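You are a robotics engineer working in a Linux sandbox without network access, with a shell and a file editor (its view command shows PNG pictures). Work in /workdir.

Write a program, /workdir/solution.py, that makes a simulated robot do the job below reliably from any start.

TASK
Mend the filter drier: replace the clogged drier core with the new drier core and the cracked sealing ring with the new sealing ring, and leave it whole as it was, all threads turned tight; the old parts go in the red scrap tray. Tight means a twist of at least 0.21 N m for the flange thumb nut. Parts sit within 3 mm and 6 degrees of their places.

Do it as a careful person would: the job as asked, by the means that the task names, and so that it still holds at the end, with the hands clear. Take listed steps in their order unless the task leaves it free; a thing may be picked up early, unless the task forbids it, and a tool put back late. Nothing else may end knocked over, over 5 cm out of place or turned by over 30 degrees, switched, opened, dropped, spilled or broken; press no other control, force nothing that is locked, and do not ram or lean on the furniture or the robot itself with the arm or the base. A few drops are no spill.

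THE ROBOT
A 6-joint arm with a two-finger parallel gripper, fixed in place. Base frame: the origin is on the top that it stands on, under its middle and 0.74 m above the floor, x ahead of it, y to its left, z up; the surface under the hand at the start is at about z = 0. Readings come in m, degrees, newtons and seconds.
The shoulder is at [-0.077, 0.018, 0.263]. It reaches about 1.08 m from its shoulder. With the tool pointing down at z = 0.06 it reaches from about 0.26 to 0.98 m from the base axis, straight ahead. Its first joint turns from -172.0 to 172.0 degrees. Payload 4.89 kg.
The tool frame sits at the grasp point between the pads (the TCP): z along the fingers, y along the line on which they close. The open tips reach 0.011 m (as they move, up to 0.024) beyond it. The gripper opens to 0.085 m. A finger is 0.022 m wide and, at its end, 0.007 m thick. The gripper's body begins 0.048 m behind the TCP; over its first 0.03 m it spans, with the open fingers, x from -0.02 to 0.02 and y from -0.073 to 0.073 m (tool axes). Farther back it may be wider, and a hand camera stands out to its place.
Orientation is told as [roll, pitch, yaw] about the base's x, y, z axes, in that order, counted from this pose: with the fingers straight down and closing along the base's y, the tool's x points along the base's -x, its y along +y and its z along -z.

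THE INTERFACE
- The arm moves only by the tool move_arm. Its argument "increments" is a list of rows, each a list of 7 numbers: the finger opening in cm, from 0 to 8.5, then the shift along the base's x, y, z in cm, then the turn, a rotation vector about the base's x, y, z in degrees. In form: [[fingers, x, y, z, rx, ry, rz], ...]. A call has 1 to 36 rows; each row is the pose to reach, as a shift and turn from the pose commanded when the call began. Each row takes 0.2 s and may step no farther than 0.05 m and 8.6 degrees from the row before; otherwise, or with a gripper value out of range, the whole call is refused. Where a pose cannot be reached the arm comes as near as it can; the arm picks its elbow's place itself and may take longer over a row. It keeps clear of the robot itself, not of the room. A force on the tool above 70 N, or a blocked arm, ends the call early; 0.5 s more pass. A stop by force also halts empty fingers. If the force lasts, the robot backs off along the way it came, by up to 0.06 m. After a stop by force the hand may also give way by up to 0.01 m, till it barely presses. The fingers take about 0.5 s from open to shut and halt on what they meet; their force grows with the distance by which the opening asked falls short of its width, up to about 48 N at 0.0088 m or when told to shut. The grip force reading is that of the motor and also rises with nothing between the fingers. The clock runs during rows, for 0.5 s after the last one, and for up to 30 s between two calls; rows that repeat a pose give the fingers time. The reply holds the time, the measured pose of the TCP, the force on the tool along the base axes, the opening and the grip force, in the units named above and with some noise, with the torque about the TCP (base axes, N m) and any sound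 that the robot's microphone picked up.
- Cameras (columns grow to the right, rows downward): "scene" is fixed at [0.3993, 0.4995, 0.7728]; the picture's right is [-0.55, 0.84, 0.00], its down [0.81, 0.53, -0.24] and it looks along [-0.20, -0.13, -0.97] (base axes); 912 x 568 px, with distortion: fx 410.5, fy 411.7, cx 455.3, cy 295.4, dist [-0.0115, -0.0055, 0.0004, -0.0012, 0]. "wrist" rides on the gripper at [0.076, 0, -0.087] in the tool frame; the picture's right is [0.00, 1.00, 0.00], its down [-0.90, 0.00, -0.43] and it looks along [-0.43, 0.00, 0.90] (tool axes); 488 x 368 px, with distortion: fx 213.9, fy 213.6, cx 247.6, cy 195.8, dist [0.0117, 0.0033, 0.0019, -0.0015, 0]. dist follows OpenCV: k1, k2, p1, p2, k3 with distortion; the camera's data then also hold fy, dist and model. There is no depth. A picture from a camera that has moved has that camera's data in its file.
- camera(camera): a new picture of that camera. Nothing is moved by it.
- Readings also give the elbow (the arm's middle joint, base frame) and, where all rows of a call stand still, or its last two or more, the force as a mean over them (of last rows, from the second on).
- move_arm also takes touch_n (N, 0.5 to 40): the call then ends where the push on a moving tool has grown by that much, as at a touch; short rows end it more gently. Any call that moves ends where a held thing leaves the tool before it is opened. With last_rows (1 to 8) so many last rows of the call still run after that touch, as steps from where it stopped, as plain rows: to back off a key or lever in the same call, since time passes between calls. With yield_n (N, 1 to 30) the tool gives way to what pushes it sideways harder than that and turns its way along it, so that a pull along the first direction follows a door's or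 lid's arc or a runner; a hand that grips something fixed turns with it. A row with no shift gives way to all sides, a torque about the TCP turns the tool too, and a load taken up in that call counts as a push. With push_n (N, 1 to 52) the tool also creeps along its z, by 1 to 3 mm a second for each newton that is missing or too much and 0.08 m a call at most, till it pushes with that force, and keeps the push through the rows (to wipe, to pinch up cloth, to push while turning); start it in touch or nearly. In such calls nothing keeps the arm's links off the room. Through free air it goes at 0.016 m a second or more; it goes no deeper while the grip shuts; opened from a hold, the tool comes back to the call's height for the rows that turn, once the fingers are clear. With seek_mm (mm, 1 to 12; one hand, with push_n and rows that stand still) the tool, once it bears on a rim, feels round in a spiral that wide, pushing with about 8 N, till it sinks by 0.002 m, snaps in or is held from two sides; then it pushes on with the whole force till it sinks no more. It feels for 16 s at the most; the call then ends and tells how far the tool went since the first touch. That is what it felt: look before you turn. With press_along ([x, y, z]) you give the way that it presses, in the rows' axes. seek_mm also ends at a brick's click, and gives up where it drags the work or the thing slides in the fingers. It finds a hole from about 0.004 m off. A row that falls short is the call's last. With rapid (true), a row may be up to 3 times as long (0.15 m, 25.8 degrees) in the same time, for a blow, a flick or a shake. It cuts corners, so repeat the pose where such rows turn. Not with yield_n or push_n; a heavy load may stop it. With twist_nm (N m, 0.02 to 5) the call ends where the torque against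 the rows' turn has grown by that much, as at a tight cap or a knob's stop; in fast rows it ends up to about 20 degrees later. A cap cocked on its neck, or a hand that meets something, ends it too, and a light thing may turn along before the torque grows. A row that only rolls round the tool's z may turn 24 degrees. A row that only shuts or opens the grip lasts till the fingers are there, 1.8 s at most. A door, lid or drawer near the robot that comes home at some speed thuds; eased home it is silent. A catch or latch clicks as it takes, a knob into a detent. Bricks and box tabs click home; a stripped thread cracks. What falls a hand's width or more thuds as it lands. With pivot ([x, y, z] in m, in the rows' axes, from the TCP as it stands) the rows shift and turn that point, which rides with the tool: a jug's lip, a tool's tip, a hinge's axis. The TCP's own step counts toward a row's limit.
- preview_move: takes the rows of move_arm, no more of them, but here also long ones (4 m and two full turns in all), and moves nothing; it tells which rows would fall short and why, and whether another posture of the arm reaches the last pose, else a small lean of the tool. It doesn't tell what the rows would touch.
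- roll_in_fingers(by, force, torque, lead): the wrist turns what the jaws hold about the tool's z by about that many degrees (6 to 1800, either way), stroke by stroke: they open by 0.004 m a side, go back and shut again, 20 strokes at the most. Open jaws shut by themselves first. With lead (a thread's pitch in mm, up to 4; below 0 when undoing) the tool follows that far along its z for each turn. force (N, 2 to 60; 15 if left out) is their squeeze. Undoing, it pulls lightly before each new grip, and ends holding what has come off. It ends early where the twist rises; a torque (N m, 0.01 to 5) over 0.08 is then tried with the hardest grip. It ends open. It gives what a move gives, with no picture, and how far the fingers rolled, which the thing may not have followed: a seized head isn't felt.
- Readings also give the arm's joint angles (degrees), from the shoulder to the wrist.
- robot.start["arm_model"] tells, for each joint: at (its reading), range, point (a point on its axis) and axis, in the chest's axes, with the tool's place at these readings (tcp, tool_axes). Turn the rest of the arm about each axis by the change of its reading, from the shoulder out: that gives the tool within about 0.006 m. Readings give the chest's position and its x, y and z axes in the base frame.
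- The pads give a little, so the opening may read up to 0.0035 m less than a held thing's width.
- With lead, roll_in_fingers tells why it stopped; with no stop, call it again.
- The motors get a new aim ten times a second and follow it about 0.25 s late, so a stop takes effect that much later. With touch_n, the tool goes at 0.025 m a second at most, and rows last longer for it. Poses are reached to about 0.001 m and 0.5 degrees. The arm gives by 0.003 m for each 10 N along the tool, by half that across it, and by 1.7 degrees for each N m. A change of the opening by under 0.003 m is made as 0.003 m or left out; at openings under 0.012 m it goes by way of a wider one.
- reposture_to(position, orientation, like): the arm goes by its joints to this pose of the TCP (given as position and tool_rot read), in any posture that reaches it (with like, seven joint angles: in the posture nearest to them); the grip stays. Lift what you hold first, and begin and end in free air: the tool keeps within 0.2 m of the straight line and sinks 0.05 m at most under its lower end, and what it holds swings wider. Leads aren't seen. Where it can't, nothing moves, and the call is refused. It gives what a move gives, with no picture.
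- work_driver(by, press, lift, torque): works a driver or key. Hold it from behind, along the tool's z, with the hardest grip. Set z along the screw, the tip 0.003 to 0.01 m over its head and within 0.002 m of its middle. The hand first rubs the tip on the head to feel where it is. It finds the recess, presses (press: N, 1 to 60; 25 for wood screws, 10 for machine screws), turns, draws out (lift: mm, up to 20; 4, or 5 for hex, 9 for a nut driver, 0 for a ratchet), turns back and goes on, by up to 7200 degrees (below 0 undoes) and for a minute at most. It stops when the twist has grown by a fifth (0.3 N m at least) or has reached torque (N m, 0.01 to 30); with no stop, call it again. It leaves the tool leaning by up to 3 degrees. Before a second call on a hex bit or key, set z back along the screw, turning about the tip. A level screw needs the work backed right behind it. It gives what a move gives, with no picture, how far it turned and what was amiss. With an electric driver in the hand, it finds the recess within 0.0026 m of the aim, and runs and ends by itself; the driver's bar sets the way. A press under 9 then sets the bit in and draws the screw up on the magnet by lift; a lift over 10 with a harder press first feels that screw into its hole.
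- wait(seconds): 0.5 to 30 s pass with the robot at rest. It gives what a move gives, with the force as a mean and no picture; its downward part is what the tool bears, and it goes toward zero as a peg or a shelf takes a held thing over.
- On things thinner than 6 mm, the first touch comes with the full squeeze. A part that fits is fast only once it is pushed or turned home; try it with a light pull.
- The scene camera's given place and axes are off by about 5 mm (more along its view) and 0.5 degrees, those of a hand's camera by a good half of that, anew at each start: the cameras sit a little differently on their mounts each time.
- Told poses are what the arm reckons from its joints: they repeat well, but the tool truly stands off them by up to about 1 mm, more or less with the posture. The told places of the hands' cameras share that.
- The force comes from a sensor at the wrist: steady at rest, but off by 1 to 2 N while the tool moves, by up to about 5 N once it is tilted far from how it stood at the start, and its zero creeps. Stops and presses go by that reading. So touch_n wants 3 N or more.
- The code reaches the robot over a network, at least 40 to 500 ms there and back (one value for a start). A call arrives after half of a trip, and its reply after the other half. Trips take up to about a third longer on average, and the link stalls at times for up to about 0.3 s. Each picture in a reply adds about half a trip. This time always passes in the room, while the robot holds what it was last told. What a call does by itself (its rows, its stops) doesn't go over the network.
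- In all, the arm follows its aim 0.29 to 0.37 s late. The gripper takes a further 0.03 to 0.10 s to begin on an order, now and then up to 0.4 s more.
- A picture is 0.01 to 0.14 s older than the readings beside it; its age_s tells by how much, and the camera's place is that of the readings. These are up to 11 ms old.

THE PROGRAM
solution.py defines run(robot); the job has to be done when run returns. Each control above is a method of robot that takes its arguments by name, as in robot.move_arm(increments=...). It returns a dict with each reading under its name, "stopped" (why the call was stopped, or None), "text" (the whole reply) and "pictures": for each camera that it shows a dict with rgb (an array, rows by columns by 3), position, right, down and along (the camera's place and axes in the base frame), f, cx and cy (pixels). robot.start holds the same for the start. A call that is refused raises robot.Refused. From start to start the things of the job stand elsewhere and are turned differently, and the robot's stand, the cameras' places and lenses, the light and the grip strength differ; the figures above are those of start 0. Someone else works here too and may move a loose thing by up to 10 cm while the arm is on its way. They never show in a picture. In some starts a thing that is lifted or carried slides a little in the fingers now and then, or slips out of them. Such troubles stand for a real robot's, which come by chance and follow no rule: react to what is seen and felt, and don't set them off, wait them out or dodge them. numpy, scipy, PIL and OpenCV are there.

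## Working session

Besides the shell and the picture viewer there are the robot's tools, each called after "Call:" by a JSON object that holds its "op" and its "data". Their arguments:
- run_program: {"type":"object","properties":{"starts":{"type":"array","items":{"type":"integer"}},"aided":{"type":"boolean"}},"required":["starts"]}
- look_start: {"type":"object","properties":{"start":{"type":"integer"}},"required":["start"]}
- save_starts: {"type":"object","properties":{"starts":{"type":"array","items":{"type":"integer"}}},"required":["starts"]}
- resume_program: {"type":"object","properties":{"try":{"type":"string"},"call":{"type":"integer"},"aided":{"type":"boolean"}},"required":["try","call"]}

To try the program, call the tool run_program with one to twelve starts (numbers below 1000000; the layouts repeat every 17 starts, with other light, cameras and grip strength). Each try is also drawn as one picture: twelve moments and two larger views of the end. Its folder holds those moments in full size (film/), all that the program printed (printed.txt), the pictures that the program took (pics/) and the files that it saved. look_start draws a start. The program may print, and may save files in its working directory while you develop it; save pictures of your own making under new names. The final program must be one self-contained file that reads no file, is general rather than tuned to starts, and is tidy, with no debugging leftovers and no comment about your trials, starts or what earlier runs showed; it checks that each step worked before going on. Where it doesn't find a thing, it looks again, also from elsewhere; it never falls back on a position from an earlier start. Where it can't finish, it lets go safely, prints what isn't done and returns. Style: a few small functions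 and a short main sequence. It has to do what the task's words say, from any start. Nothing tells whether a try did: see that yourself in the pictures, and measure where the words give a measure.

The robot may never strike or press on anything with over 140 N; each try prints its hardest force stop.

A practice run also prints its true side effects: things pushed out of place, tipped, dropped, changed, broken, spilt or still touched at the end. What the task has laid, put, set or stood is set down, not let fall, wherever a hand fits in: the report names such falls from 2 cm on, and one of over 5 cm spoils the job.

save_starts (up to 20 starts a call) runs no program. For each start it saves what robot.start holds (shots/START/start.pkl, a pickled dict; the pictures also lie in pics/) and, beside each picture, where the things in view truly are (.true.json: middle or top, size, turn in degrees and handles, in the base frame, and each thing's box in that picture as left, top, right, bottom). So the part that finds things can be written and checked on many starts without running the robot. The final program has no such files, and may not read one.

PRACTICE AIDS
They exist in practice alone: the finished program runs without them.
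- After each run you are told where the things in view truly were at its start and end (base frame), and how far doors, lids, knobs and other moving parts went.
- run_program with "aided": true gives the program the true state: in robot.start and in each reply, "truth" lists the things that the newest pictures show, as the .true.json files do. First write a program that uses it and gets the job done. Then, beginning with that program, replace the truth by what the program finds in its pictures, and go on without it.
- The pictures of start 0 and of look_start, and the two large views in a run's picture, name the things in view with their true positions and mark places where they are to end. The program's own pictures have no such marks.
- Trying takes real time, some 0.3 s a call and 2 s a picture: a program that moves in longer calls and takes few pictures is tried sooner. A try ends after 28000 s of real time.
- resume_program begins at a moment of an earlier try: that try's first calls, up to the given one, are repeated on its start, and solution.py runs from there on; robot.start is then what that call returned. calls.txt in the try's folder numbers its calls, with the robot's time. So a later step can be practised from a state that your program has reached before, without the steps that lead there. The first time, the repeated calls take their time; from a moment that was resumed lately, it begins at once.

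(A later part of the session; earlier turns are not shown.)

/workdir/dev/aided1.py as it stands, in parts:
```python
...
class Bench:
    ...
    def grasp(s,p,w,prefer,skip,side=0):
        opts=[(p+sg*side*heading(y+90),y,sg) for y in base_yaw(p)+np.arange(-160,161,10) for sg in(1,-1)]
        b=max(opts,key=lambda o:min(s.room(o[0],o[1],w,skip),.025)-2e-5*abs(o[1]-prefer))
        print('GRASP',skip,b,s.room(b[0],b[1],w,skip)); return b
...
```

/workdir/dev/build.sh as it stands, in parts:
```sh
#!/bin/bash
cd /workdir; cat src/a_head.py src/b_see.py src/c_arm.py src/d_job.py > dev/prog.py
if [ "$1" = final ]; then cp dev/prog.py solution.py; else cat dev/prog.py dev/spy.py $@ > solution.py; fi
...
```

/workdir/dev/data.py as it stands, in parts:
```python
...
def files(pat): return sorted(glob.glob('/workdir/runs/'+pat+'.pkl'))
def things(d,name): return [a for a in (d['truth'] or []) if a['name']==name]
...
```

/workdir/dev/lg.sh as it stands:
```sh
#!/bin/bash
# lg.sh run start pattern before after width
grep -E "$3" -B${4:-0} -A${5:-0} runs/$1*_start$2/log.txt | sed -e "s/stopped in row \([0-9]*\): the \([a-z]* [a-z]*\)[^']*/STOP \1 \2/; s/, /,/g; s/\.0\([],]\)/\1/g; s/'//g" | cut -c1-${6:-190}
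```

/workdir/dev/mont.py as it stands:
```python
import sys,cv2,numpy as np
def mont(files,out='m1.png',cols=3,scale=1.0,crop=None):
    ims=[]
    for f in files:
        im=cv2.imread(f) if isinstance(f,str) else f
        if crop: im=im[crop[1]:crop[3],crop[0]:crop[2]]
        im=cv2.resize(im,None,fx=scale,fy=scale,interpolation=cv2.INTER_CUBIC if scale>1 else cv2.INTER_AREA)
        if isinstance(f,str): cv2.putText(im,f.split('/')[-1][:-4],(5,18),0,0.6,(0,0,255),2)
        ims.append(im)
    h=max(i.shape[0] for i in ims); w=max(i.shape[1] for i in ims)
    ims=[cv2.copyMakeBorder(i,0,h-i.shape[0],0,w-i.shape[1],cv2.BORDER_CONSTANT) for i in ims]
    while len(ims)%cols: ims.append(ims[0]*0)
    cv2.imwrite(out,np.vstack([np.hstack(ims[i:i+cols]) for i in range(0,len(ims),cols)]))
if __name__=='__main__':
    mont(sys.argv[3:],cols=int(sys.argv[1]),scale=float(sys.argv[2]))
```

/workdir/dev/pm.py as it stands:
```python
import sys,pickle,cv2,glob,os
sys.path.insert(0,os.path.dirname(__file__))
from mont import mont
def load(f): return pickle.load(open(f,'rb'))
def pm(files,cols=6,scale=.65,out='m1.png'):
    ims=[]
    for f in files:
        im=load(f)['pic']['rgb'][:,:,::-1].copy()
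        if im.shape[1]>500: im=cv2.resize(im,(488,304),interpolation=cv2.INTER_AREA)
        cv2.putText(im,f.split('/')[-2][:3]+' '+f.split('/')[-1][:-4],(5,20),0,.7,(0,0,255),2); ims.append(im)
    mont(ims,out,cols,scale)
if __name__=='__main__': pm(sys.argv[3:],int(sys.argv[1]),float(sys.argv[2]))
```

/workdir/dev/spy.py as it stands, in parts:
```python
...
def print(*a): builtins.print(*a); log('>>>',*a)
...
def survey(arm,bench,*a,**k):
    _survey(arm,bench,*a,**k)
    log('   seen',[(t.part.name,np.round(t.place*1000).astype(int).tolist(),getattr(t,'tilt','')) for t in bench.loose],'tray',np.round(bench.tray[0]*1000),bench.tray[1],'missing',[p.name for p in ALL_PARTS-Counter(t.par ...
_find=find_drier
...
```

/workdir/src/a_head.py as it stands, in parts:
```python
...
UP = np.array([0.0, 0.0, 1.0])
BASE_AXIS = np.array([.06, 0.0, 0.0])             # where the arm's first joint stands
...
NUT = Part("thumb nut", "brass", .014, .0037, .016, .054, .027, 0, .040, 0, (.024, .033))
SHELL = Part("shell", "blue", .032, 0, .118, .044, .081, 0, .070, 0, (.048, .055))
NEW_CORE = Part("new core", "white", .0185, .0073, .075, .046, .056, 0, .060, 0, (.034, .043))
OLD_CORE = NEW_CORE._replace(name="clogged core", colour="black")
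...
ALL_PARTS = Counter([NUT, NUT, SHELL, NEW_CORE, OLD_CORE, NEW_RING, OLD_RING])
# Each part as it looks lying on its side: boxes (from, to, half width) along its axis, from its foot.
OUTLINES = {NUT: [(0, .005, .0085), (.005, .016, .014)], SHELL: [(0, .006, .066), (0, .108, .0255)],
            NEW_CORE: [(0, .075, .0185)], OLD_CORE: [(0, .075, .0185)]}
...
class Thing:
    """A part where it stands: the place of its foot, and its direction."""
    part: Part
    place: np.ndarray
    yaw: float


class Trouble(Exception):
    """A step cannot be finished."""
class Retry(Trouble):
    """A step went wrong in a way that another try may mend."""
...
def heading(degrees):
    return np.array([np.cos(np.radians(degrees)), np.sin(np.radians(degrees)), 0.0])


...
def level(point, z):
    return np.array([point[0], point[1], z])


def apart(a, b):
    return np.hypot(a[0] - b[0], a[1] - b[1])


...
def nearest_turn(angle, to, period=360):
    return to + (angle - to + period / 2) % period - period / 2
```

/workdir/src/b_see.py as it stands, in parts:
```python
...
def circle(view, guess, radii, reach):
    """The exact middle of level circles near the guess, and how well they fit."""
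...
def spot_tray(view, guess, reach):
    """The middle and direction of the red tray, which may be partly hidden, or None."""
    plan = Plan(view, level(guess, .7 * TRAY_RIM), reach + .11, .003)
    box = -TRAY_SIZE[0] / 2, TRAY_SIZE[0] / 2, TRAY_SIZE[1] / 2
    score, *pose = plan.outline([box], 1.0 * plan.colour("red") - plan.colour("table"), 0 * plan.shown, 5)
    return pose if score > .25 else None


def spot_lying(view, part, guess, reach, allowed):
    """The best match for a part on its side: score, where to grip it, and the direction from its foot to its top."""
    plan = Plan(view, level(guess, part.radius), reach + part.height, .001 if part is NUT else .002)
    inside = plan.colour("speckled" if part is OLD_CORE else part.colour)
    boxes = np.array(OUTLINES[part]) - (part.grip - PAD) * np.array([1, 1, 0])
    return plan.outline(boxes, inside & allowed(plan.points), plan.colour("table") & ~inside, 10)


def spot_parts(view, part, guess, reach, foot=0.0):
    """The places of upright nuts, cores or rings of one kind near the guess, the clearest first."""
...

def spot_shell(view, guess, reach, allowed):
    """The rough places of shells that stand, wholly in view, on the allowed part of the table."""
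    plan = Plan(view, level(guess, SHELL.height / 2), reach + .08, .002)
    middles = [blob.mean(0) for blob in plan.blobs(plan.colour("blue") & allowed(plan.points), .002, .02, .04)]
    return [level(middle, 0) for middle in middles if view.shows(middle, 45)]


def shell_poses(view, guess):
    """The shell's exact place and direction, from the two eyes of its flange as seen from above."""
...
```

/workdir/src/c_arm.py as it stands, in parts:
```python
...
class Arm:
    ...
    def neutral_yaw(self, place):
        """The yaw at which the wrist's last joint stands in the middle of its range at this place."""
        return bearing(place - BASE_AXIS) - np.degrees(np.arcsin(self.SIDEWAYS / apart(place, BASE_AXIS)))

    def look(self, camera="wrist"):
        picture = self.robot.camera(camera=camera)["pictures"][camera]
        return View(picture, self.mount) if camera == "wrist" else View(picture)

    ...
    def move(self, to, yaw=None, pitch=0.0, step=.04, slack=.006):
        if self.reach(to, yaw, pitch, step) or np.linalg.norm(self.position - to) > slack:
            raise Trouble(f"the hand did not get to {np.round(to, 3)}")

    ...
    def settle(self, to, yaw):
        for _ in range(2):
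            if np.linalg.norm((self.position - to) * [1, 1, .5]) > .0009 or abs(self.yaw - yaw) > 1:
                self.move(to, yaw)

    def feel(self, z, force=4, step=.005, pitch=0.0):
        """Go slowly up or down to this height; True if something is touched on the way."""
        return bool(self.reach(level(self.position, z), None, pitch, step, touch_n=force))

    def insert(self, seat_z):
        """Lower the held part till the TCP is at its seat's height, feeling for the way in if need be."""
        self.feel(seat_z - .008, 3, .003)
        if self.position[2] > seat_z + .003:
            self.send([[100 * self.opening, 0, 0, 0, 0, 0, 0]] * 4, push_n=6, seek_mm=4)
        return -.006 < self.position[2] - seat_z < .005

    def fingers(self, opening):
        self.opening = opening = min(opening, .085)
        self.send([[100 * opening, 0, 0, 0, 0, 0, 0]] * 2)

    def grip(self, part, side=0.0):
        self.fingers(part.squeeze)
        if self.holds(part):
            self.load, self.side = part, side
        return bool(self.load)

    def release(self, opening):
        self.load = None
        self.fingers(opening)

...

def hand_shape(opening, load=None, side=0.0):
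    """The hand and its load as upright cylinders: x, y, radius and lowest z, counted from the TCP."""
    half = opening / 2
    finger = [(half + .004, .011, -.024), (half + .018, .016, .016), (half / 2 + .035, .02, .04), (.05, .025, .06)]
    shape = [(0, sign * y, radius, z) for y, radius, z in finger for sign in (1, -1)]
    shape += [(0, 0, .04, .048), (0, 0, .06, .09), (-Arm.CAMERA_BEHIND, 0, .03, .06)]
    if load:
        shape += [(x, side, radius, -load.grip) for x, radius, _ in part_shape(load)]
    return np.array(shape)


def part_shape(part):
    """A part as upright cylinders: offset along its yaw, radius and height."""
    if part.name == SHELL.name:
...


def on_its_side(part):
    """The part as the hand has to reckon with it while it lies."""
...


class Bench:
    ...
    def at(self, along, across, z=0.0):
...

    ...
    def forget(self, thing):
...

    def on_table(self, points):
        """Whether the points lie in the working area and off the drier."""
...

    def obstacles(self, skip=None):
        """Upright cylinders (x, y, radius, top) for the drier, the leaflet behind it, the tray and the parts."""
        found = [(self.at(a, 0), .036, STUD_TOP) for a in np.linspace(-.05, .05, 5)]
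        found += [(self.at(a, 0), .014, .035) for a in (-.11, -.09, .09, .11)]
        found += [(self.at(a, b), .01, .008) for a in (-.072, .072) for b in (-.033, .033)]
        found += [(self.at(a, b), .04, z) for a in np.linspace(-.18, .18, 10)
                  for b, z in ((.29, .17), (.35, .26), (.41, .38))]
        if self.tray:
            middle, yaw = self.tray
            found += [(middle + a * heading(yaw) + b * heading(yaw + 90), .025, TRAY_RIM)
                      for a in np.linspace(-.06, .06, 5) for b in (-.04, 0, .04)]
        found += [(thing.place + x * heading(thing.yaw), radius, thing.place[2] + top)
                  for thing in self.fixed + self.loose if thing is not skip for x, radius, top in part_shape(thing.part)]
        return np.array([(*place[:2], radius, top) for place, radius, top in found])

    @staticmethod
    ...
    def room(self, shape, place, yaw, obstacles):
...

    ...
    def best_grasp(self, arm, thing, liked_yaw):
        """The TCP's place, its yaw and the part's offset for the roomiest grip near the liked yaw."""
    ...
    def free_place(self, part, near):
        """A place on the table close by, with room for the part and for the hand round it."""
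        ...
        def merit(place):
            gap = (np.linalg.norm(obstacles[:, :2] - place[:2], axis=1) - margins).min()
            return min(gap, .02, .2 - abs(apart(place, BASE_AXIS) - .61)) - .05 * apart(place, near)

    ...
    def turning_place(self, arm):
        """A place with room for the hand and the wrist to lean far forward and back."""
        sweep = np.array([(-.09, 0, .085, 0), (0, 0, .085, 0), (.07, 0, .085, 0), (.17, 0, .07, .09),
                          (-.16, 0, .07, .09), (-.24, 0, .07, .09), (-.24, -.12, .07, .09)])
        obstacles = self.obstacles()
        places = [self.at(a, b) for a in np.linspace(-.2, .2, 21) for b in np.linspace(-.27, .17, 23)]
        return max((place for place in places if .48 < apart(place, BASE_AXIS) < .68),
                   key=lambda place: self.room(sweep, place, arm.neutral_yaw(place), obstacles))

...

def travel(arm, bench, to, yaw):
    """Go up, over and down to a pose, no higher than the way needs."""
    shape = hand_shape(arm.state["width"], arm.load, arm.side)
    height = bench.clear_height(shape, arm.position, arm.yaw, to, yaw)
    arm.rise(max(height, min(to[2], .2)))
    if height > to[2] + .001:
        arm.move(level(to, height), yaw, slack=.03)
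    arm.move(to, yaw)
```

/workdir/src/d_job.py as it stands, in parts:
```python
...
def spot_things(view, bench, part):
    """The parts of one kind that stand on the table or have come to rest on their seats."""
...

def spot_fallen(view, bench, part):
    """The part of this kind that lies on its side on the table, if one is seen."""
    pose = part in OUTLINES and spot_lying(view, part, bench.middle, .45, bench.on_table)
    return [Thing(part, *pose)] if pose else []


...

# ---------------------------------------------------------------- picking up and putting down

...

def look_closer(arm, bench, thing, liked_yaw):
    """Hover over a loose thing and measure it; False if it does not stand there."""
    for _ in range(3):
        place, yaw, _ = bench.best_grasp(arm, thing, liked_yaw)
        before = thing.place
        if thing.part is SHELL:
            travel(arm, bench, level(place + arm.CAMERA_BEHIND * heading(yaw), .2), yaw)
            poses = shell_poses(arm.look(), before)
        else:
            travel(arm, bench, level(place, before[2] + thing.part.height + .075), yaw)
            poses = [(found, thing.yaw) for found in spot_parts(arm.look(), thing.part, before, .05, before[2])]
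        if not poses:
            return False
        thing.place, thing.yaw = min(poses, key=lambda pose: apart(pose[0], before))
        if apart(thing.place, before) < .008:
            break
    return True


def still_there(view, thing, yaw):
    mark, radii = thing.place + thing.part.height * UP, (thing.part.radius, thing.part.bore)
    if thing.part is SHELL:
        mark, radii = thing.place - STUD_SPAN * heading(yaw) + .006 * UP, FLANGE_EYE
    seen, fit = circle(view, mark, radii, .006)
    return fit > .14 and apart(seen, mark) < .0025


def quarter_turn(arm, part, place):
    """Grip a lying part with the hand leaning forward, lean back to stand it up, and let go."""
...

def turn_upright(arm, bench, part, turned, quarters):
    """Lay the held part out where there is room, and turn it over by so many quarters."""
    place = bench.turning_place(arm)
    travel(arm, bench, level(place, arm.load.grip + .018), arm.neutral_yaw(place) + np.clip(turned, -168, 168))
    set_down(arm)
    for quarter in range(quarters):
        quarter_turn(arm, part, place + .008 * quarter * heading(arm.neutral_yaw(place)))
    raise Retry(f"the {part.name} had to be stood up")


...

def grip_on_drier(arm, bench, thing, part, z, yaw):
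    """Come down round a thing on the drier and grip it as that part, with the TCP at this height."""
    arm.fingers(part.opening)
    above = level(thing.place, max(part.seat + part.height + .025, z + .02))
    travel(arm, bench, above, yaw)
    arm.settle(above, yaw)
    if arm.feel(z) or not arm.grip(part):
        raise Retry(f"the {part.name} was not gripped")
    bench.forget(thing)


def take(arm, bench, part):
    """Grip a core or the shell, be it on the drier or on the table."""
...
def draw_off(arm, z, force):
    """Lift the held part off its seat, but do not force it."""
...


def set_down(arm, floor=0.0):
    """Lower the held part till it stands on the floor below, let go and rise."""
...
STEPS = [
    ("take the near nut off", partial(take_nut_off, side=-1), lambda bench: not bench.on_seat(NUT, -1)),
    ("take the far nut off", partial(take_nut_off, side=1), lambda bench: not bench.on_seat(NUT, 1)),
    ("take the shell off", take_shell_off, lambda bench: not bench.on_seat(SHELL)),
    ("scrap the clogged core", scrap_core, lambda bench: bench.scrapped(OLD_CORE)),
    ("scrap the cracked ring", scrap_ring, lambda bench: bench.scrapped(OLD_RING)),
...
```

```bash
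cd /workdir && python3 - <<'E'
def sub(p,pairs):
    s=open(p).read()
    for a,b in pairs:
        assert s.count(a)==1,(p,a,s.count(a))
        s=s.replace(a,b)
    open(p,'w').write(s)
sub('src/a_head.py',[
('''    """A part where it stands: the place of its foot, and its direction."""
    part: Part
    place: np.ndarray
    yaw: float
''','''    """A part where it is: the place of its foot (if it lies, of its grip) and its direction."""
    part: Part
    place: np.ndarray
    yaw: float
    lies: bool = False
'''),
('''    return np.hypot(a[0] - b[0], a[1] - b[1])''','''    return np.linalg.norm(np.subtract(a, b)[..., :2], axis=-1)'''),
('SHELL: [(0, .006, .066), (0, .108, .0255)]','SHELL: [(-.002, .009, .066), (0, .108, .0255)]'),
])
sub('src/b_see.py',[
('''def spot_shell(view''','''def right_way_up(view, place):
    """Seen at a slant, a nut's bore is in the middle of its wheel only if it stands on its hub."""
    wheel, bore = (circle(view, place + NUT.height * UP, [radius], .006)[0] for radius in (NUT.radius, NUT.bore))
    return apart(wheel, bore) < .0012


def spot_shell(view'''),
])
sub('src/c_arm.py',[
('''            raise Trouble(f"the hand did not get to''','''            raise Retry(f"the hand did not get to'''),
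('''        found += [(thing.place + x * heading(thing.yaw), radius, thing.place[2] + top)
                  for thing in self.fixed + self.loose if thing is not skip for x, radius, top in part_shape(thing.part)]
''','''        found += [(thing.place + x * heading(thing.yaw), radius, thing.place[2] + top)
                  for thing in self.fixed + self.loose if thing is not skip
                  for x, radius, top in part_shape(on_its_side(thing.part) if thing.lies else thing.part)]
'''),
('''            return min(gap, .02, .2 - abs(apart(place, BASE_AXIS) - .61)) - .05 * apart(place, near)''',
 '''            return min(gap, .02, spare_reach(place)) - .05 * apart(place, near)'''),
('''if .48 < apart(place, BASE_AXIS) < .68),''','''if spare_reach(place) > .03 and .48 < apart(place, BASE_AXIS) < .68),'''),
('''def hand_shape(''','''def spare_reach(place):
    """How far a place on the table lies inside the zone where the arm moves freely."""
    return min(.2 - abs(apart(place, BASE_AXIS) - .61), (place - BASE_AXIS) @ heading(5))


def hand_shape('''),
('''def travel(arm, bench, to, yaw):''','''def travel(arm, bench, to, yaw, slack=.006):'''),
('''slack=.03)
    arm.move(to, yaw)''','''slack=slack + .025)
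    arm.move(to, yaw, slack=slack)'''),
])
s=open('src/d_job.py').read()
a=s.index('def spot_fallen'); b=s.index('# ---------------------------------------------------------------- picking up')
s=s[:a]+'''def spot_fallen(views, bench, part, others):
    """The part of this kind that lies on its side on the table, clear of the other things, if one is seen."""
    def allowed(points):
        clear = [apart(points, other.place) > other.part.radius + .006 for other in others]
        return np.all([bench.on_table(points), *clear], 0)

    matches = [spot_lying(view, part, bench.middle, .45, allowed) for view in views]
    score, place, yaw = max(matches, key=lambda match: match[0])
    return [Thing(part, place, yaw, True)] if score > 1.3 else []


def survey(arm, bench):
    """Find the tray and the loose parts afresh, from further places while some are missing."""
    turn = 90 if arm.yaw > bench.yaw else -90
    missing, tray, seen, views = ALL_PARTS - Counter(thing.part for thing in bench.fixed), None, [], []
    for along, across, turn in ((0, -turn / 3000, turn), (0, turn / 3000, -turn),
                                (-.16, 0, -turn), (.16, 0, -turn), (0, -.15, 90)):
        travel(arm, bench, bench.at(along, across, .33), bench.yaw + turn, slack=.15)
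        views.append(arm.look())
        tray = tray or spot_tray(views[-1], bench.middle, .4)
        for part in +missing:
            for thing in spot_things(views[-1], bench, part):
                known = [other.place for other in bench.fixed + seen if other.part is part]
                if missing[part] and all(apart(thing.place, place) > .025 for place in known):
                    seen.append(thing)
                    missing[part] -= 1
        if tray and not +missing:
            break
    for part in missing.elements():
        if part in OUTLINES:
            seen += spot_fallen(views, bench, part, seen)
    bench.tray, bench.loose = tray, seen
    if not tray:
        raise Trouble("the scrap tray is not to be seen")


'''+s[b:]
a=s.index('def look_closer'); b=s.index('def still_there')
s=s[:a]+'''def look_closer(arm, bench, thing, liked_yaw):
    """Hover over a loose thing and measure it; False if it does not stand there."""
    part = thing.part
    for _ in range(3):
        place, yaw, _ = bench.best_grasp(arm, thing, liked_yaw)
        before = thing.place
        if part is SHELL:
            travel(arm, bench, level(place + arm.CAMERA_BEHIND * heading(yaw), .2), yaw, slack=.04)
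            poses = shell_poses(arm.look(), before)
        else:
            travel(arm, bench, level(place, before[2] + part.height + .075), yaw)
            view = arm.look()
            poses = [(found, thing.yaw) for found in spot_parts(view, part, before, .05, before[2])]
        if not poses:
            return False
        thing.place, thing.yaw = min(poses, key=lambda pose: apart(pose[0], before))
        if apart(thing.place, before) < .008:
            break
    return part is not NUT or right_way_up(view, thing.place)


'''+s[b:]
a=s.index('def turn_upright'); b=s.index('def grip_on_drier')
s=s[:a]+'''def look_down_on(arm, bench, thing):
    """Measure a thing that does not stand as it should; returns how many quarter turns will right it."""
    part, yaw = thing.part, arm.neutral_yaw(thing.place)
    for _ in range(2):
        eye = level(thing.place + arm.CAMERA_BEHIND * heading(yaw), .07 + 1.5 * part.height)
        travel(arm, bench, eye, yaw, slack=.05)
        view = arm.look()
        upside_down = spot_parts(view, NUT, thing.place, .02) if part is NUT else []
        score, *pose = spot_lying(view, part, thing.place, .05, bench.on_table)
        if not upside_down and score < 1.4:
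            raise Retry(f"the {part.name} is not where it was")
        thing.place, thing.yaw = (upside_down[0], yaw) if upside_down else pose
    return 2 if upside_down else 1


def stand_up(arm, bench, thing):
    """Take a fallen thing to where there is room, and turn it upright there."""
    part, quarters = thing.part, look_down_on(arm, bench, thing)
    held = on_its_side(part) if quarters == 1 else part
    bench.forget(thing)
    neutral, shape, place = arm.neutral_yaw(thing.place), hand_shape(held.opening), thing.place + held.grip * UP
    grasps = [(neutral + np.clip(nearest_turn(thing.yaw + turn - neutral, 0), -168, 168), turn) for turn in (0, 180)]
    yaw, turn = max(grasps, key=lambda grasp: min(bench.room(shape, place, grasp[0], bench.obstacles()), .01))
    arm.fingers(held.opening)
    travel(arm, bench, level(place, held.height + .04), yaw)
    if arm.feel(place[2]) or not arm.grip(held):
        raise Retry(f"the {held.name} was not gripped")
    place = bench.turning_place(arm)
    travel(arm, bench, level(place, held.grip + .018), arm.neutral_yaw(place) + min(turn, 168))
    set_down(arm)
    for quarter in range(quarters):
        quarter_turn(arm, part, place + .008 * quarter * heading(arm.neutral_yaw(place)))


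def pick_up(arm, bench, thing, liked_yaw):
    """Measure a loose thing from close by and grip it; one that has fallen over is stood up first."""
    part = thing.part
    arm.fingers(part.opening)
    if thing.lies or not look_closer(arm, bench, thing, liked_yaw):
        if part not in OUTLINES:
            raise Retry(f"the {part.name} is not where it was")
        stand_up(arm, bench, thing)
        raise Retry(f"the {part.name} had to be stood up")
    place, yaw, side = bench.best_grasp(arm, thing, liked_yaw)
    above = level(place, thing.place[2] + part.height + .04)
    travel(arm, bench, above, yaw)
    arm.settle(above, yaw)
    if not still_there(arm.look(), thing, yaw):
        raise Retry(f"the {part.name} has moved")
    if arm.feel(place[2]) or not arm.grip(part, side):
        raise Retry(f"the {part.name} was not gripped")
    bench.forget(thing)


'''+s[b:]
open('src/d_job.py','w').write(s)
E
cat > dev/p2.py <<'E'
def topple(arm,bench,part,rng):
    obs=bench.obstacles()
    for k in range(4000):
        p=bench.at(rng.uniform(-.15,.25),rng.uniform(-.24,.14)); yaw=arm.neutral_yaw(p)+rng.uniform(-160,160)
        c=p+.04*heading(yaw)
        if spare_reach(p)>.04 and (np.linalg.norm(obs[:,:2]-c[:2],axis=1)-obs[:,2]).min()>{SHELL:.11}.get(part,.075)-k*1e-5: break
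    travel(arm,bench,level(p,part.grip+.03),yaw)
    pitch=55 if part is SHELL else 42
    arm.move(level(p,part.grip+.03),yaw,pitch)
    arm.feel(.02,3,.004,pitch)
    arm.release(.085); arm.move(arm.position+.1*UP,yaw,pitch); arm.move(level(arm.position,.2),yaw)
    bench.loose.append(Thing(part,c,yaw,True))
def sabotage(arm,bench):
    rng=np.random.default_rng(int(abs(arm.mount[0])*1e7))
    nuts=[t for t in bench.loose if t.part is NUT]
    for n,t in enumerate(nuts):
        pick_up(arm,bench,t,arm.yaw)
        place=bench.turning_place(arm); travel(arm,bench,level(place,.045),arm.neutral_yaw(place)); set_down(arm)
        for q in range(n+1): quarter_turn(arm,NUT,place+.004*q*heading(arm.neutral_yaw(place)))
        L=on_its_side(NUT) if n==0 else NUT
        arm.move(level(place,.06),arm.yaw); arm.feel(L.grip)
        if not arm.grip(L): raise Retry('sabotage missed')
        p=bench.free_place(NUT,bench.at(rng.uniform(-.2,.2),rng.uniform(-.2,.15)))
        travel(arm,bench,level(p,.05),arm.neutral_yaw(p)+rng.uniform(-160,160)); set_down(arm); bench.loose.append(Thing(NUT,p,0))
    for part in [(SHELL,),(NEW_CORE,OLD_CORE)][int(abs(arm.mount[1])*1e7)%2]:
        take(arm,bench,part)
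        if part is OLD_CORE: draw_off(arm,.134,38)
        topple(arm,bench,part,rng)
STEPS.insert([s[0] for s in STEPS].index('scrap the clogged core'),('sabotage',sabotage,lambda b:True))
E
sed -i "s/getattr(t,'tilt','')/'LIES'*t.lies/" dev/spy.py; dev/build.sh dev/p2.py
```

```text
1054 dev/prog.py
```

Call:
{"op": "run_program", "data": {"starts": [1,11,37,40,201,203,204,205], "aided": true}}

```text
start 1: the program ran to its end; ended at 1627 s after 601 calls; force stops 0; side effects: none; picture: runs/032_start1/film.png
truly, at the start (base frame, m): new drier core middle [0.113, 0.394, 0.038], turned 25.0 degrees; new sealing ring middle [0.175, 0.665, 0.004], turned 100.0 degrees; drier shell middle [0.22, 0.54, 0.103], turned 90.0 degrees; flange thumb nut middle [0.22, 0.484, 0.058], turned 90.0 degrees; flange thumb nut middle [0.22, 0.596, 0.058], turned 90.0 degrees; scrap top [0.22, 0.8, 0.004], turned 90.0 degrees; drier leaflet middle [-0.144, 0.54, 0.243], turned 90.0 degrees
truly, at the end (base frame, m): drier shell middle [0.22, 0.541, 0.103], turned 90.0 degrees; flange thumb nut middle [0.22, 0.484, 0.058], turned 148.0 degrees; flange thumb nut middle [0.22, 0.596, 0.058], turned 141.0 degrees; clogged drier core middle [0.217, 0.839, 0.042], turned 90.0 degrees; cracked sealing ring middle [0.218, 0.765, 0.008], turned 90.0 degrees; scrap top [0.22, 0.8, 0.004], turned 90.0 degrees; drier leaflet middle [-0.144, 0.54, 0.243], turned 90.0 degrees; red scrap tray middle [0.22, 0.8, 0.015], turned 90.0 degrees
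Trying again: the new ring has moved.
Trying again: the thumb nut had to be stood up.
Trying again: the thumb nut had to be stood up.
Trying again: the thumb nut had to be stood up.
Done: the drier is mended and the old parts are in the scrap tray.

start 11: the program ran to its end; ended at 1591 s after 591 calls; force stops 0; side effects: none; picture: runs/032_start11/film.png
truly, at the start (base frame, m): new drier core middle [0.449, 0.035, 0.038], turned -163.0 degrees; new sealing ring middle [0.517, -0.395, 0.004], turned 1.0 degrees; drier shell middle [0.615, -0.219, 0.103], turned -45.0 degrees; flange thumb nut middle [0.576, -0.179, 0.058], turned -45.0 degrees; flange thumb nut middle [0.655, -0.259, 0.058], turned -45.0 degrees; cracked sealing ring middle [0.615, -0.219, 0.04], turned -45.0 degrees; scrap top [0.799, -0.403, 0.004], turned -45.0 degrees; drier leaflet middle [0.872, 0.038, 0.243], turned -45.0 degrees
truly, at the end (base frame, m): drier shell middle [0.616, -0.219, 0.103], turned -45.0 degrees; flange thumb nut middle [0.655, -0.259, 0.058], turned 10.0 degrees; flange thumb nut middle [0.576, -0.179, 0.058], turned 104.0 degrees; clogged drier core middle [0.828, -0.428, 0.042], turned -45.0 degrees; cracked sealing ring middle [0.77, -0.378, 0.008], turned -45.0 degrees; scrap top [0.799, -0.403, 0.004], turned -45.0 degrees; drier leaflet middle [0.872, 0.038, 0.243], turned -45.0 degrees; red scrap tray middle [0.799, -0.403, 0.015], turned -45.0 degrees
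Trying again: the lying shell was not gripped.
Trying again: the lying shell was not gripped.
Trying again: the thumb nut was not gripped.
Trying again: the thumb nut had to be stood up.
Trying again: the thumb nut had to be stood up.
Done: the drier is mended and the old parts are in the scrap tray.

start 37: the program ran to its end; ended at 1262 s after 520 calls; force stops 0; side effects: none; picture: runs/032_start37/film.png
truly, at the start (base frame, m): new drier core middle [0.524, 0.031, 0.038], turned 130.0 degrees; new sealing ring middle [0.391, -0.194, 0.004], turned -51.0 degrees; drier shell middle [0.615, -0.219, 0.103], turned -45.0 degrees; flange thumb nut middle [0.576, -0.18, 0.058], turned -45.0 degrees; flange thumb nut middle [0.655, -0.259, 0.058], turned -45.0 degrees; scrap top [0.799, -0.403, 0.004], turned -45.0 degrees
truly, at the end (base frame, m): drier shell middle [0.615, -0.22, 0.103], turned -45.0 degrees; flange thumb nut middle [0.576, -0.18, 0.058], turned 15.0 degrees; flange thumb nut middle [0.655, -0.259, 0.058], turned -69.0 degrees; clogged drier core middle [0.825, -0.428, 0.042], turned -45.0 degrees; cracked sealing ring middle [0.773, -0.376, 0.008], turned -45.0 degrees; scrap top [0.799, -0.403, 0.004], turned -45.0 degrees; drier leaflet middle [0.872, 0.038, 0.243], turned -45.0 degrees; red scrap tray middle [0.799, -0.403, 0.015], turned -45.0 degrees
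Trying again: the hand did not get to [ 0.603 -0.488  0.202].
Trying again: the thumb nut had to be stood up.
Trying again: the thumb nut had to be stood up.
Trying again: the thumb nut has moved.
Done: the drier is mended and the old parts are in the scrap tray.

start 40: the program ran to its end; ended at 1652 s after 620 calls; force stops 0; side effects: none; picture: runs/032_start40/film.png
truly, at the start (base frame, m): new drier core middle [0.167, -0.403, 0.038], turned 62.0 degrees; new sealing ring middle [0.359, -0.432, 0.004], turned -55.0 degrees; drier shell middle [0.28, -0.59, 0.103], turned -90.0 degrees; flange thumb nut middle [0.28, -0.534, 0.058], turned -90.0 degrees; flange thumb nut middle [0.28, -0.646, 0.058], turned -90.0 degrees; scrap top [0.28, -0.85, 0.004], turned -90.0 degrees
truly, at the end (base frame, m): drier shell middle [0.281, -0.59, 0.103], turned 90.0 degrees; flange thumb nut middle [0.28, -0.534, 0.058], turned -76.0 degrees; flange thumb nut middle [0.28, -0.646, 0.058], turned 19.0 degrees; clogged drier core middle [0.28, -0.89, 0.042], turned -99.0 degrees; cracked sealing ring middle [0.28, -0.812, 0.008], turned -90.0 degrees; scrap top [0.28, -0.85, 0.004], turned -90.0 degrees; drier leaflet middle [0.643, -0.59, 0.243], turned -90.0 degrees; red scrap tray middle [0.28, -0.85, 0.015], turned -90.0 degrees
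Trying again: the hand did not get to [ 0.17  -0.558  0.205].
Trying again: the cracked ring was not gripped.
Trying again: the shell had to be stood up.
Trying again: the shell has moved.
Trying again: the thumb nut had to be stood up.
Trying again: the thumb nut had to be stood up.
Done: the drier is mended and the old parts are in the scrap tray.

start 201: the program ran to its end; ended at 867 s after 293 calls; force stops 0; side effects: none; picture: runs/032_start201/film.png
truly, at the start (base frame, m): new drier core middle [0.266, 0.396, 0.038], turned 37.0 degrees; new sealing ring middle [0.169, 0.33, 0.004], turned -84.0 degrees; drier shell middle [0.17, 0.49, 0.103], turned 90.0 degrees; flange thumb nut middle [0.17, 0.434, 0.058], turned 90.0 degrees; flange thumb nut middle [0.17, 0.546, 0.058], turned 90.0 degrees; scrap top [0.17, 0.75, 0.004], turned 90.0 degrees; drier leaflet middle [-0.181, 0.488, 0.243], turned 90.0 degrees
truly, at the end (base frame, m): drier shell middle [0.17, 0.491, 0.103], turned 89.0 degrees; flange thumb nut middle [0.17, 0.434, 0.058], turned -127.0 degrees; flange thumb nut middle [0.17, 0.546, 0.058], turned -68.0 degrees; clogged drier core middle [0.168, 0.785, 0.042], turned 90.0 degrees; cracked sealing ring middle [0.168, 0.71, 0.008], turned 90.0 degrees; scrap top [0.17, 0.75, 0.004], turned 90.0 degrees; drier leaflet middle [-0.181, 0.488, 0.243], turned 90.0 degrees; red scrap tray middle [0.17, 0.75, 0.015], turned 90.0 degrees
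Trying again: the thumb nut has moved.
Done: the drier is mended and the old parts are in the scrap tray.

start 203: the program ran to its end; ended at 1068 s after 388 calls; force stops 0; side effects: none; picture: runs/032_start203/film.png
truly, at the start (base frame, m): new drier core middle [0.333, -0.414, 0.038], turned -4.0 degrees; new sealing ring middle [0.412, -0.725, 0.004], turned 127.0 degrees; drier shell middle [0.28, -0.59, 0.103], turned -90.0 degrees; flange thumb nut middle [0.28, -0.534, 0.058], turned -90.0 degrees; flange thumb nut middle [0.28, -0.646, 0.058], turned -90.0 degrees; scrap top [0.28, -0.85, 0.004], turned -90.0 degrees; drier leaflet middle [0.644, -0.59, 0.243], turned -90.0 degrees
truly, at the end (base frame, m): drier shell middle [0.279, -0.59, 0.103], turned -90.0 degrees; flange thumb nut middle [0.28, -0.534, 0.058], turned 129.0 degrees; flange thumb nut middle [0.28, -0.646, 0.058], turned -73.0 degrees; clogged drier core middle [0.28, -0.888, 0.042], turned -90.0 degrees; cracked sealing ring middle [0.283, -0.811, 0.008], turned -90.0 degrees; scrap top [0.28, -0.85, 0.004], turned -90.0 degrees; drier leaflet middle [0.644, -0.59, 0.243], turned -90.0 degrees; red scrap tray middle [0.28, -0.85, 0.015], turned -90.0 degrees
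Trying again: the thumb nut had to be stood up.
Trying again: the shell has moved.
Trying again: the thumb nut had to be stood up.
Done: the drier is mended and the old parts are in the scrap tray.

start 204: the program ran to its end; ended at 1622 s after 647 calls; force stops 1, the hardest at 70 N; side effects: none; picture: runs/032_start204/film.png
truly, at the start (base frame, m): new drier core middle [0.262, 0.361, 0.038], turned 111.0 degrees; new sealing ring middle [0.019, 0.611, 0.004], turned 176.0 degrees; drier shell middle [0.17, 0.59, 0.103], turned 90.0 degrees; flange thumb nut middle [0.17, 0.534, 0.058], turned 90.0 degrees; flange thumb nut middle [0.17, 0.646, 0.058], turned 90.0 degrees; scrap top [0.17, 0.85, 0.004], turned 90.0 degrees; drier leaflet middle [-0.194, 0.59, 0.243], turned 90.0 degrees
truly, at the end (base frame, m): drier shell middle [0.17, 0.59, 0.103], turned 90.0 degrees; flange thumb nut middle [0.17, 0.646, 0.058], turned -70.0 degrees; flange thumb nut middle [0.17, 0.534, 0.058], turned -157.0 degrees; clogged drier core middle [0.168, 0.885, 0.042], turned 78.0 degrees; cracked sealing ring middle [0.169, 0.812, 0.008], turned 90.0 degrees; scrap top [0.17, 0.85, 0.004], turned 90.0 degrees; drier leaflet middle [-0.194, 0.59, 0.243], turned 90.0 degrees; red scrap tray middle [0.17, 0.85, 0.015], turned 90.0 degrees
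Trying again: the hand did not get to [0.376 0.694 0.174].
Trying again: the clogged core had to be stood up.
Trying again: the new core had to be stood up.
Trying again: the thumb nut had to be stood up.
Trying again: the thumb nut had to be stood up.
Done: the drier is mended and the old parts are in the scrap tray.

start 205: the program ran to its end; ended at 2018 s after 720 calls; force stops 5, the hardest at 136 N; side effects: none; picture: runs/032_start205/film.png
truly, at the start (base frame, m): new drier core middle [0.113, 0.394, 0.038], turned 25.0 degrees; new sealing ring middle [0.175, 0.665, 0.004], turned 100.0 degrees; drier shell middle [0.22, 0.54, 0.103], turned 90.0 degrees; flange thumb nut middle [0.22, 0.484, 0.058], turned 90.0 degrees; flange thumb nut middle [0.22, 0.596, 0.058], turned 90.0 degrees; scrap top [0.22, 0.8, 0.004], turned 90.0 degrees
truly, at the end (base frame, m): drier shell middle [0.221, 0.539, 0.103], turned 90.0 degrees; flange thumb nut middle [0.22, 0.484, 0.058], turned -32.0 degrees; flange thumb nut middle [0.22, 0.596, 0.058], turned 149.0 degrees; clogged drier core middle [0.219, 0.837, 0.042], turned 79.0 degrees; cracked sealing ring middle [0.22, 0.761, 0.008], turned 90.0 degrees; scrap top [0.22, 0.8, 0.004], turned 90.0 degrees; drier leaflet middle [-0.144, 0.54, 0.243], turned 90.0 degrees; red scrap tray middle [0.22, 0.8, 0.015], turned 90.0 degrees
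Trying again: the thumb nut slipped.
Trying again: the hand did not get to [0.391 0.666 0.154].
Trying again: the clogged core had to be stood up.
Trying again: the new core had to be stood up.
Trying again: the hand did not get to [0.148 0.551 0.094].
Trying again: the hand did not get to [0.161 0.558 0.094].
Trying again: the hand did not get to [0.148 0.552 0.094].
Trying again: the hand did not get to [0.161 0.558 0.094].
Trying again: the hand did not get to [0.16  0.558 0.094].
Trying again: the thumb nut had to be stood up.
Trying again: the thumb nut had to be stood up.
Done: the drier is mended and the old parts are in the scrap tray.
```

```bash
cd /workdir; for s in 205 204 37 40; do echo "--- $s"; dev/lg.sh 032 $s "did not get" 3 0 230 | head -30; done; grep -n "seen" runs/032_start205/log.txt | sed -n '9,16p' | cut -c1-260
```

```text
--- 205
210 sabotage/topple/feel t623 [391.4,665.7,54.4] 76 F [2,-2,1] Tz -0.13 w36.8 f42 [(core,[0,0,-19],42)] [STOP 11 force on]
211 sabotage/topple/release/fingers t625 [391.4,665.7,54.4] 76 F [2,-2,1] Tz -0.12 w85.1 f0 [(core,[30,0,-21],90)] 
212 sabotage/topple/move t626 [390.5,664.3,98.8] 76 F [2,-2,0] Tz -0.14 w85.1 f0  [out of reach,approached as far as the arm can: row 2 (row 2: joint 3 at its end (1 is at ]
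>>> Trying again: the hand did not get to [0.391 0.666 0.154].
--
451 fit_nut/pick_up/fingers t1260 [369.7,539.2,329.8] -180 F [0,0,0] Tz 0.0 w40.5 f0  
452 fit_nut/pick_up/stand_up/look_down_on/travel/move t1264 [148.1,551.3,198.9] 68 F [0,0,0] Tz -0.01 w40.5 f0  
453 fit_nut/pick_up/stand_up/look_down_on/travel/move t1266 [147.8,553.4,115.1] 68 F [-2,-1,2] Tz -0.02 w40.5 f0  [STOP 3 force on]
>>> Trying again: the hand did not get to [0.148 0.551 0.094].
--
471 fit_nut/pick_up/stand_up/look_down_on/travel/rise/move t1303 [131.1,488.6,198.1] -23 F [-1,1,0] Tz 0.0 w40.5 f0  
472 fit_nut/pick_up/stand_up/look_down_on/travel/move t1306 [160.7,558.6,197.6] 66 F [-1,0,0] Tz 0.01 w40.5 f0  
473 fit_nut/pick_up/stand_up/look_down_on/travel/move t1308 [161,558.9,123.7] 67 F [-1,-1,2] Tz -0.05 w40.5 f0  [STOP 3 force on]
>>> Trying again: the hand did not get to [0.161 0.558 0.094].
--
488 fit_nut/pick_up/fingers t1350 [370.7,539.2,330.2] 180 F [-1,0,1] Tz 0.02 w40.5 f0  
489 fit_nut/pick_up/stand_up/look_down_on/travel/move t1355 [147.7,552.1,198] 68 F [0,0,0] Tz 0.0 w40.5 f0  
490 fit_nut/pick_up/stand_up/look_down_on/travel/move t1356 [148.3,552.3,116.1] 68 F [-1,0,2] Tz 0.01 w40.5 f0  [STOP 3 force on]
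>>> Trying again: the hand did not get to [0.148 0.552 0.094].
--
508 fit_nut/pick_up/stand_up/look_down_on/travel/rise/move t1393 [131.2,487.5,198.3] -23 F [0,0,0] Tz -0.01 w40.5 f0  
509 fit_nut/pick_up/stand_up/look_down_on/travel/move t1397 [160.4,557.8,197.2] 67 F [-1,0,0] Tz 0.0 w40.5 f0  
510 fit_nut/pick_up/stand_up/look_down_on/travel/move t1398 [161.3,559,123.8] 66 F [-2,-1,3] Tz -0.05 w40.5 f0  [STOP 3 force on]
>>> Trying again: the hand did not get to [0.161 0.558 0.094].
--
528 fit_nut/pick_up/stand_up/look_down_on/travel/rise/move t1435 [129.5,488.1,197.9] -23 F [-1,0,0] Tz -0.01 w40.5 f0  
529 fit_nut/pick_up/stand_up/look_down_on/travel/move t1438 [159.5,558.5,198.2] 67 F [-1,0,-1] Tz 0.01 w40.5 f0  
530 fit_nut/pick_up/stand_up/look_down_on/travel/move t1440 [160.2,559.1,123.5] 67 F [-1,-1,2] Tz -0.04 w40.5 f0  [STOP 3 force on]
>>> Trying again: the hand did not get to [0.16  0.558 0.094].
--- 204
218 sabotage/topple/feel t561 [376.2,693.9,74.6] 57 F [1,0,-1] Tz -0.03 w36.9 f43  [out of reach,approached as far as the arm can: row 4 (row 4: joint 3 at its end (1 is at ]
219 sabotage/topple/release/fingers t563 [376.2,693.6,74.5] 57 F [1,0,-1] Tz -0.02 w85.3 f0  
220 sabotage/topple/move t564 [375.4,692,86.3] 57 F [1,0,0] Tz -0.08 w85.3 f0  [out of reach,approached as far as the arm can: row 1 (row 1: joint 3 at its end (1 is at ]
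>>> Trying again: the hand did not get to [0.376 0.694 0.174].
--- 37
205 sabotage/topple/feel t544 [603.8,-488.3,102.2] -85 F [-2,-1,-2] Tz -0.2 w51.1 f36 [(shell,[-1,0,-22],55)] [STOP 5 force on]
206 sabotage/topple/release/fingers t546 [602.8,-487.9,102] -85 F [-2,-1,1] Tz -0.24 w85.0 f0  
207 sabotage/topple/move t547 [602.5,-487.3,123.9] -85 F [-2,-1,1] Tz -0.25 w85.0 f0  [out of reach,approached as far as the arm can: row 1 (row 1: joint 3 at its end (1 is at ]
>>> Trying again: the hand did not get to [ 0.603 -0.488  0.202].
--- 40
202 sabotage/topple/feel t569 [170.2,-558.2,104.9] 179 F [0,0,-5] Tz 0.0 w51.2 f44  [STOP 4 force on]
203 sabotage/topple/release/fingers t570 [170.3,-558.2,104.8] 179 F [1,1,-2] Tz -0.05 w85.3 f0  
204 sabotage/topple/move t572 [170.4,-558.2,108.7] 179 F [1,0,-1] Tz 0.01 w85.3 f0  [out of reach,approached as far as the arm can: row 1 (row 1: the arm would meet the robot]
>>> Trying again: the hand did not get to [ 0.17  -0.558  0.205].
356:337 fit_ring/seen_home/move t967 [220.7, 539.4, 109.8] 90 F [-1, 0, 1] Tz 0.0 w14.0 f0  
357:338 fit_ring/seen_home/fingers t969 [220.8, 539.3, 109.6] 90 F [-1, 0, 1] Tz 0.0 w65.5 f0  
358:339 SHOT fit_ring/seen_home
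371:   seen [('thumb nut', [281, 413, 0], ''), ('shell', [384, 539, 0], ''), ('thumb nut', [120, 481, 0], 'LIES'), ('new core', [458, 377, 0], 'LIES')] tray [220. 795.   0.] 90 missing []
414:   seen [('thumb nut', [282, 413, 0], ''), ('shell', [384, 539, 0], ''), ('new core', [487, 338, 0], ''), ('thumb nut', [119, 481, 0], 'LIES')] tray [219. 796.   0.] 90 missing []
429:406 fit_core/seen_home/move t1139 [219.2, 539.4, 187.7] 90 F [0, -1, 0] Tz -0.03 w60.0 f0  
430:407 fit_core/seen_home/fingers t1140 [219.2, 539.4, 187.4] 90 F [0, -1, 0] Tz -0.02 w65.1 f0  
431:408 SHOT fit_core/seen_home
```

```bash
cd /workdir && echo "--- 11"; dev/lg.sh 032 11 "not gripped" 4 0 200; echo "--- 40";  dev/lg.sh 032 40 "not gripped" 4 0 200; for s in 1 37 201 40 203; do echo "--- $s moved"; dev/lg.sh 032 $s "has moved" 4 0 170 | grep -v SHOT; done; grep -h seen\ \\[ runs/032_start11/log.txt | sed -n '5,14p' | cut -c1-200
```

```text
--- 11
335 SHOT fit_shell/take/pick_up/stand_up/look_down_on
336 fit_shell/take/pick_up/stand_up/fingers t878 [671.3,-462.6,246.7] -44 F [0,2,-1] Tz 0.0 w82.9 f0  
337 fit_shell/take/pick_up/stand_up/travel/move t881 [600.5,-438,104.4] -120 F [0,1,-1] Tz -0.02 w82.9 f0 [(shell,[-17,0,-45],0)] 
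338 fit_shell/take/pick_up/stand_up/feel t884 [601,-438.3,55.4] -120 F [0,2,1] Tz 0.03 w82.9 f0 [(shell,[-17,-1,4],0)] [STOP 12 force on]
>>> Trying again: the lying shell was not gripped.
--
359 SHOT fit_shell/take/pick_up/stand_up/look_down_on
360 fit_shell/take/pick_up/stand_up/fingers t931 [674.1,-455.3,247.4] -44 F [0,2,-1] Tz -0.01 w82.9 f0  
361 fit_shell/take/pick_up/stand_up/travel/move t935 [610.5,-416.8,103.4] 60 F [0,1,0] Tz 0.02 w82.9 f0 [(shell,[-6,-2,-44],0)] 
362 fit_shell/take/pick_up/stand_up/feel t938 [610.1,-417.2,69.5] 60 F [0,1,0] Tz 0.01 w82.9 f0 [(shell,[-6,-2,-11],0)] [STOP 10 force on]
>>> Trying again: the lying shell was not gripped.
--
413 fit_nut/pick_up/stand_up/travel/move t1061 [767.7,-265.7,64.7] -30 F [0,2,-1] Tz 0.01 w40.3 f0 [(nut,[0,-1,-57],180)] 
414 fit_nut/pick_up/stand_up/travel/move t1063 [767.7,-265.5,57.6] -31 F [-1,2,-1] Tz 0.01 w40.3 f0  
415 fit_nut/pick_up/stand_up/feel t1065 [767.2,-265.9,26.6] -31 F [-1,1,-1] Tz 0.03 w40.3 f0  
416 fit_nut/pick_up/stand_up/grip/fingers t1067 [767.2,-265.9,26.5] -31 F [-1,1,-1] Tz 0.03 w0.0 f32  
>>> Trying again: the thumb nut was not gripped.
--- 40
245 scrap_ring/grip_on_drier/fingers t672 [130.2,-590.1,329.4] 0 F [-1,0,0] Tz 0.0 w65.1 f0  
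246 scrap_ring/grip_on_drier/travel/move t675 [279.9,-590.5,154.1] -90 F [0,-1,0] Tz 0.01 w65.1 f0  
247 scrap_ring/grip_on_drier/travel/move t676 [279.7,-589.7,76.9] -90 F [0,0,-1] Tz 0.01 w65.1 f0  
248 scrap_ring/grip_on_drier/feel t678 [279.5,-589.5,63.4] -90 F [-1,-1,0] Tz 0.01 w65.1 f0  [STOP 4 force on]
>>> Trying again: the cracked ring was not gripped.
--- 1 moved
267 fit_ring/pick_up/look_closer/travel/move t749 [154.3,654.4,83.1] 120 F [0,0,0] Tz 0.01 w20.0 f0  
269 fit_ring/pick_up/travel/move t751 [154.2,654.1,47.8] 120 F [1,0,1] Tz -0.01 w20.0 f0  
>>> Trying again: the new ring has moved.
--- 37 moved
472 fit_nut/pick_up/travel/move t1090 [383.8,-373,55.9] -22 F [1,0,0] Tz 0.02 w40.2 f0  
473 fit_nut/pick_up/settle/move t1091 [385.1,-373.8,55.9] -22 F [1,-1,0] Tz 0.02 w40.2 f0  
>>> Trying again: the thumb nut has moved.
--- 201 moved
111 sabotage/pick_up/look_closer/travel/move t387 [107.1,621.3,91.3] -0 F [-1,0,0] Tz 0.03 w40.5 f0  
113 sabotage/pick_up/travel/move t389 [108.8,619.9,55.8] -60 F [0,0,0] Tz 0.03 w40.5 f0  
>>> Trying again: the thumb nut has moved.
--- 40 moved
395 fit_shell/take/pick_up/look_closer/travel/move t1000 [296.3,-416.5,199.6] -156 F [1,0,-1] Tz -0.01 w70.3 f0  
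397 fit_shell/take/pick_up/travel/move t1002 [367.2,-384.6,157.6] -156 F [0,0,0] Tz 0.0 w70.3 f0  
>>> Trying again: the shell has moved.
--- 203 moved
227 fit_shell/take/pick_up/travel/move t596 [120.5,-579.5,158.3] -90 F [1,0,1] Tz 0.0 w70.6 f0  
228 fit_shell/take/pick_up/settle/move t597 [120.7,-580.9,158.4] -90 F [1,0,0] Tz 0.01 w70.6 f0  
>>> Trying again: the shell has moved.
   seen [('shell', [613, -405, 0], ''), ('new core', [449, 36, 0], ''), ('new ring', [516, -394, 0], ''), ('thumb nut', [765, -266, 0], ''), ('thumb nut', [814, -232, 0], 'LIES')] tray [ 803. -403.   
   seen [('thumb nut', [764, -266, 0], ''), ('shell', [605, -416, 0], ''), ('new core', [448, 36, 0], ''), ('new ring', [515, -395, 0], ''), ('thumb nut', [814, -232, 0], 'LIES')] tray [ 795. -403.   
   seen [('new core', [449, 36, 0], ''), ('new ring', [516, -394, 0], ''), ('thumb nut', [765, -266, 0], ''), ('shell', [605, -416, 0], ''), ('thumb nut', [814, -231, 0], 'LIES')] tray [ 800. -400.   
   seen [('new core', [449, 35, 0], ''), ('thumb nut', [765, -266, 0], ''), ('shell', [605, -416, 0], ''), ('thumb nut', [813, -231, 0], 'LIES')] tray [ 800. -400.    0.] 135 missing []
   seen [('shell', [630, -366, 0], ''), ('thumb nut', [765, -267, 0], ''), ('thumb nut', [814, -231, 0], 'LIES')] tray [ 800. -400.    0.] 135 missing []
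   seen [('shell', [629, -374, 0], ''), ('thumb nut', [765, -266, 0], ''), ('thumb nut', [812, -235, 0], 'LIES')] tray [ 800. -400.    0.] 135 missing []
   seen [('thumb nut', [765, -266, 0], ''), ('shell', [605, -417, 0], ''), ('thumb nut', [814, -231, 0], 'LIES')] tray [ 795. -403.    0.] 135 missing []
   seen [('thumb nut', [765, -266, 0], ''), ('thumb nut', [814, -231, 0], 'LIES')] tray [ 795. -403.    0.] 135 missing []
   seen [('thumb nut', [775, -187, 0], ''), ('thumb nut', [814, -232, 0], 'LIES')] tray [ 797. -406.    0.] 135 missing []
   seen [('thumb nut', [384, -367, 0], ''), ('thumb nut', [777, -185, 0], '')] tray [ 800. -400.    0.] 135 missing []
```

```bash
cd /workdir && python3 - <<'E'
import sys; sys.path.insert(0,'dev')
from prog import *; from data import *
for s,n,name in ((1,270,'new sealing ring'),(37,474,'flange thumb nut'),(201,114,'flange thumb nut'),(40,398,'drier shell'),(203,229,'drier shell')):
    fs=[f for f in files(f'032_start{s}/p*') if int(f.split('/')[-1][1:4])<=n][-2:]
    print(s,[(f.split('/')[-1],[cen(a).tolist() for a in things(load(f),name)]) for f in fs])
print(files('032_start11/p3[2-7]*'))
E
python3 dev/pm.py 3 1 runs/032_start11/p3[2-7]*look_*.pkl
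```

```text
1 [('p268_look_closer.pkl', []), ('p270_pick_up.pkl', [])]
37 [('p471_look_closer.pkl', [[0.384, -0.374, 0.008], [0.655, -0.259, 0.058]]), ('p474_pick_up.pkl', [[0.373, -0.458, 0.008], [0.655, -0.259, 0.058]])]
201 [('p112_look_closer.pkl', [[0.06, 0.43, 0.008], [0.109, 0.62, 0.008]]), ('p114_pick_up.pkl', [[0.06, 0.43, 0.008], [0.053, 0.624, 0.008]])]
40 [('p396_look_closer.pkl', []), ('p398_pick_up.pkl', [])]
203 [('p226_look_closer.pkl', []), ('p229_pick_up.pkl', [])]
['/workdir/runs/032_start11/p322_survey.pkl', '/workdir/runs/032_start11/p324_survey.pkl', '/workdir/runs/032_start11/p326_survey.pkl', '/workdir/runs/032_start11/p328_survey.pkl', '/workdir/runs/032_start11/p331_look_closer.pkl', '/workdir/runs/032_start11/p333_look_down_on.pkl', '/workdir/runs/032_start11/p335_look_down_on.pkl', '/workdir/runs/032_start11/p343_survey.pkl', '/workdir/runs/032_start11/p346_survey.pkl', '/workdir/runs/032_start11/p348_survey.pkl', '/workdir/runs/032_start11/p350_survey.pkl', '/workdir/runs/032_start11/p352_survey.pkl', '/workdir/runs/032_start11/p355_look_closer.pkl', '/workdir/runs/032_start11/p357_look_down_on.pkl', '/workdir/runs/032_start11/p359_look_down_on.pkl', '/workdir/runs/032_start11/p367_survey.pkl', '/workdir/runs/032_start11/p370_survey.pkl', '/workdir/runs/032_start11/p372_survey.pkl', '/workdir/runs/032_start11/p374_survey.pkl', '/workdir/runs/032_start11/p377_survey.pkl']
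```

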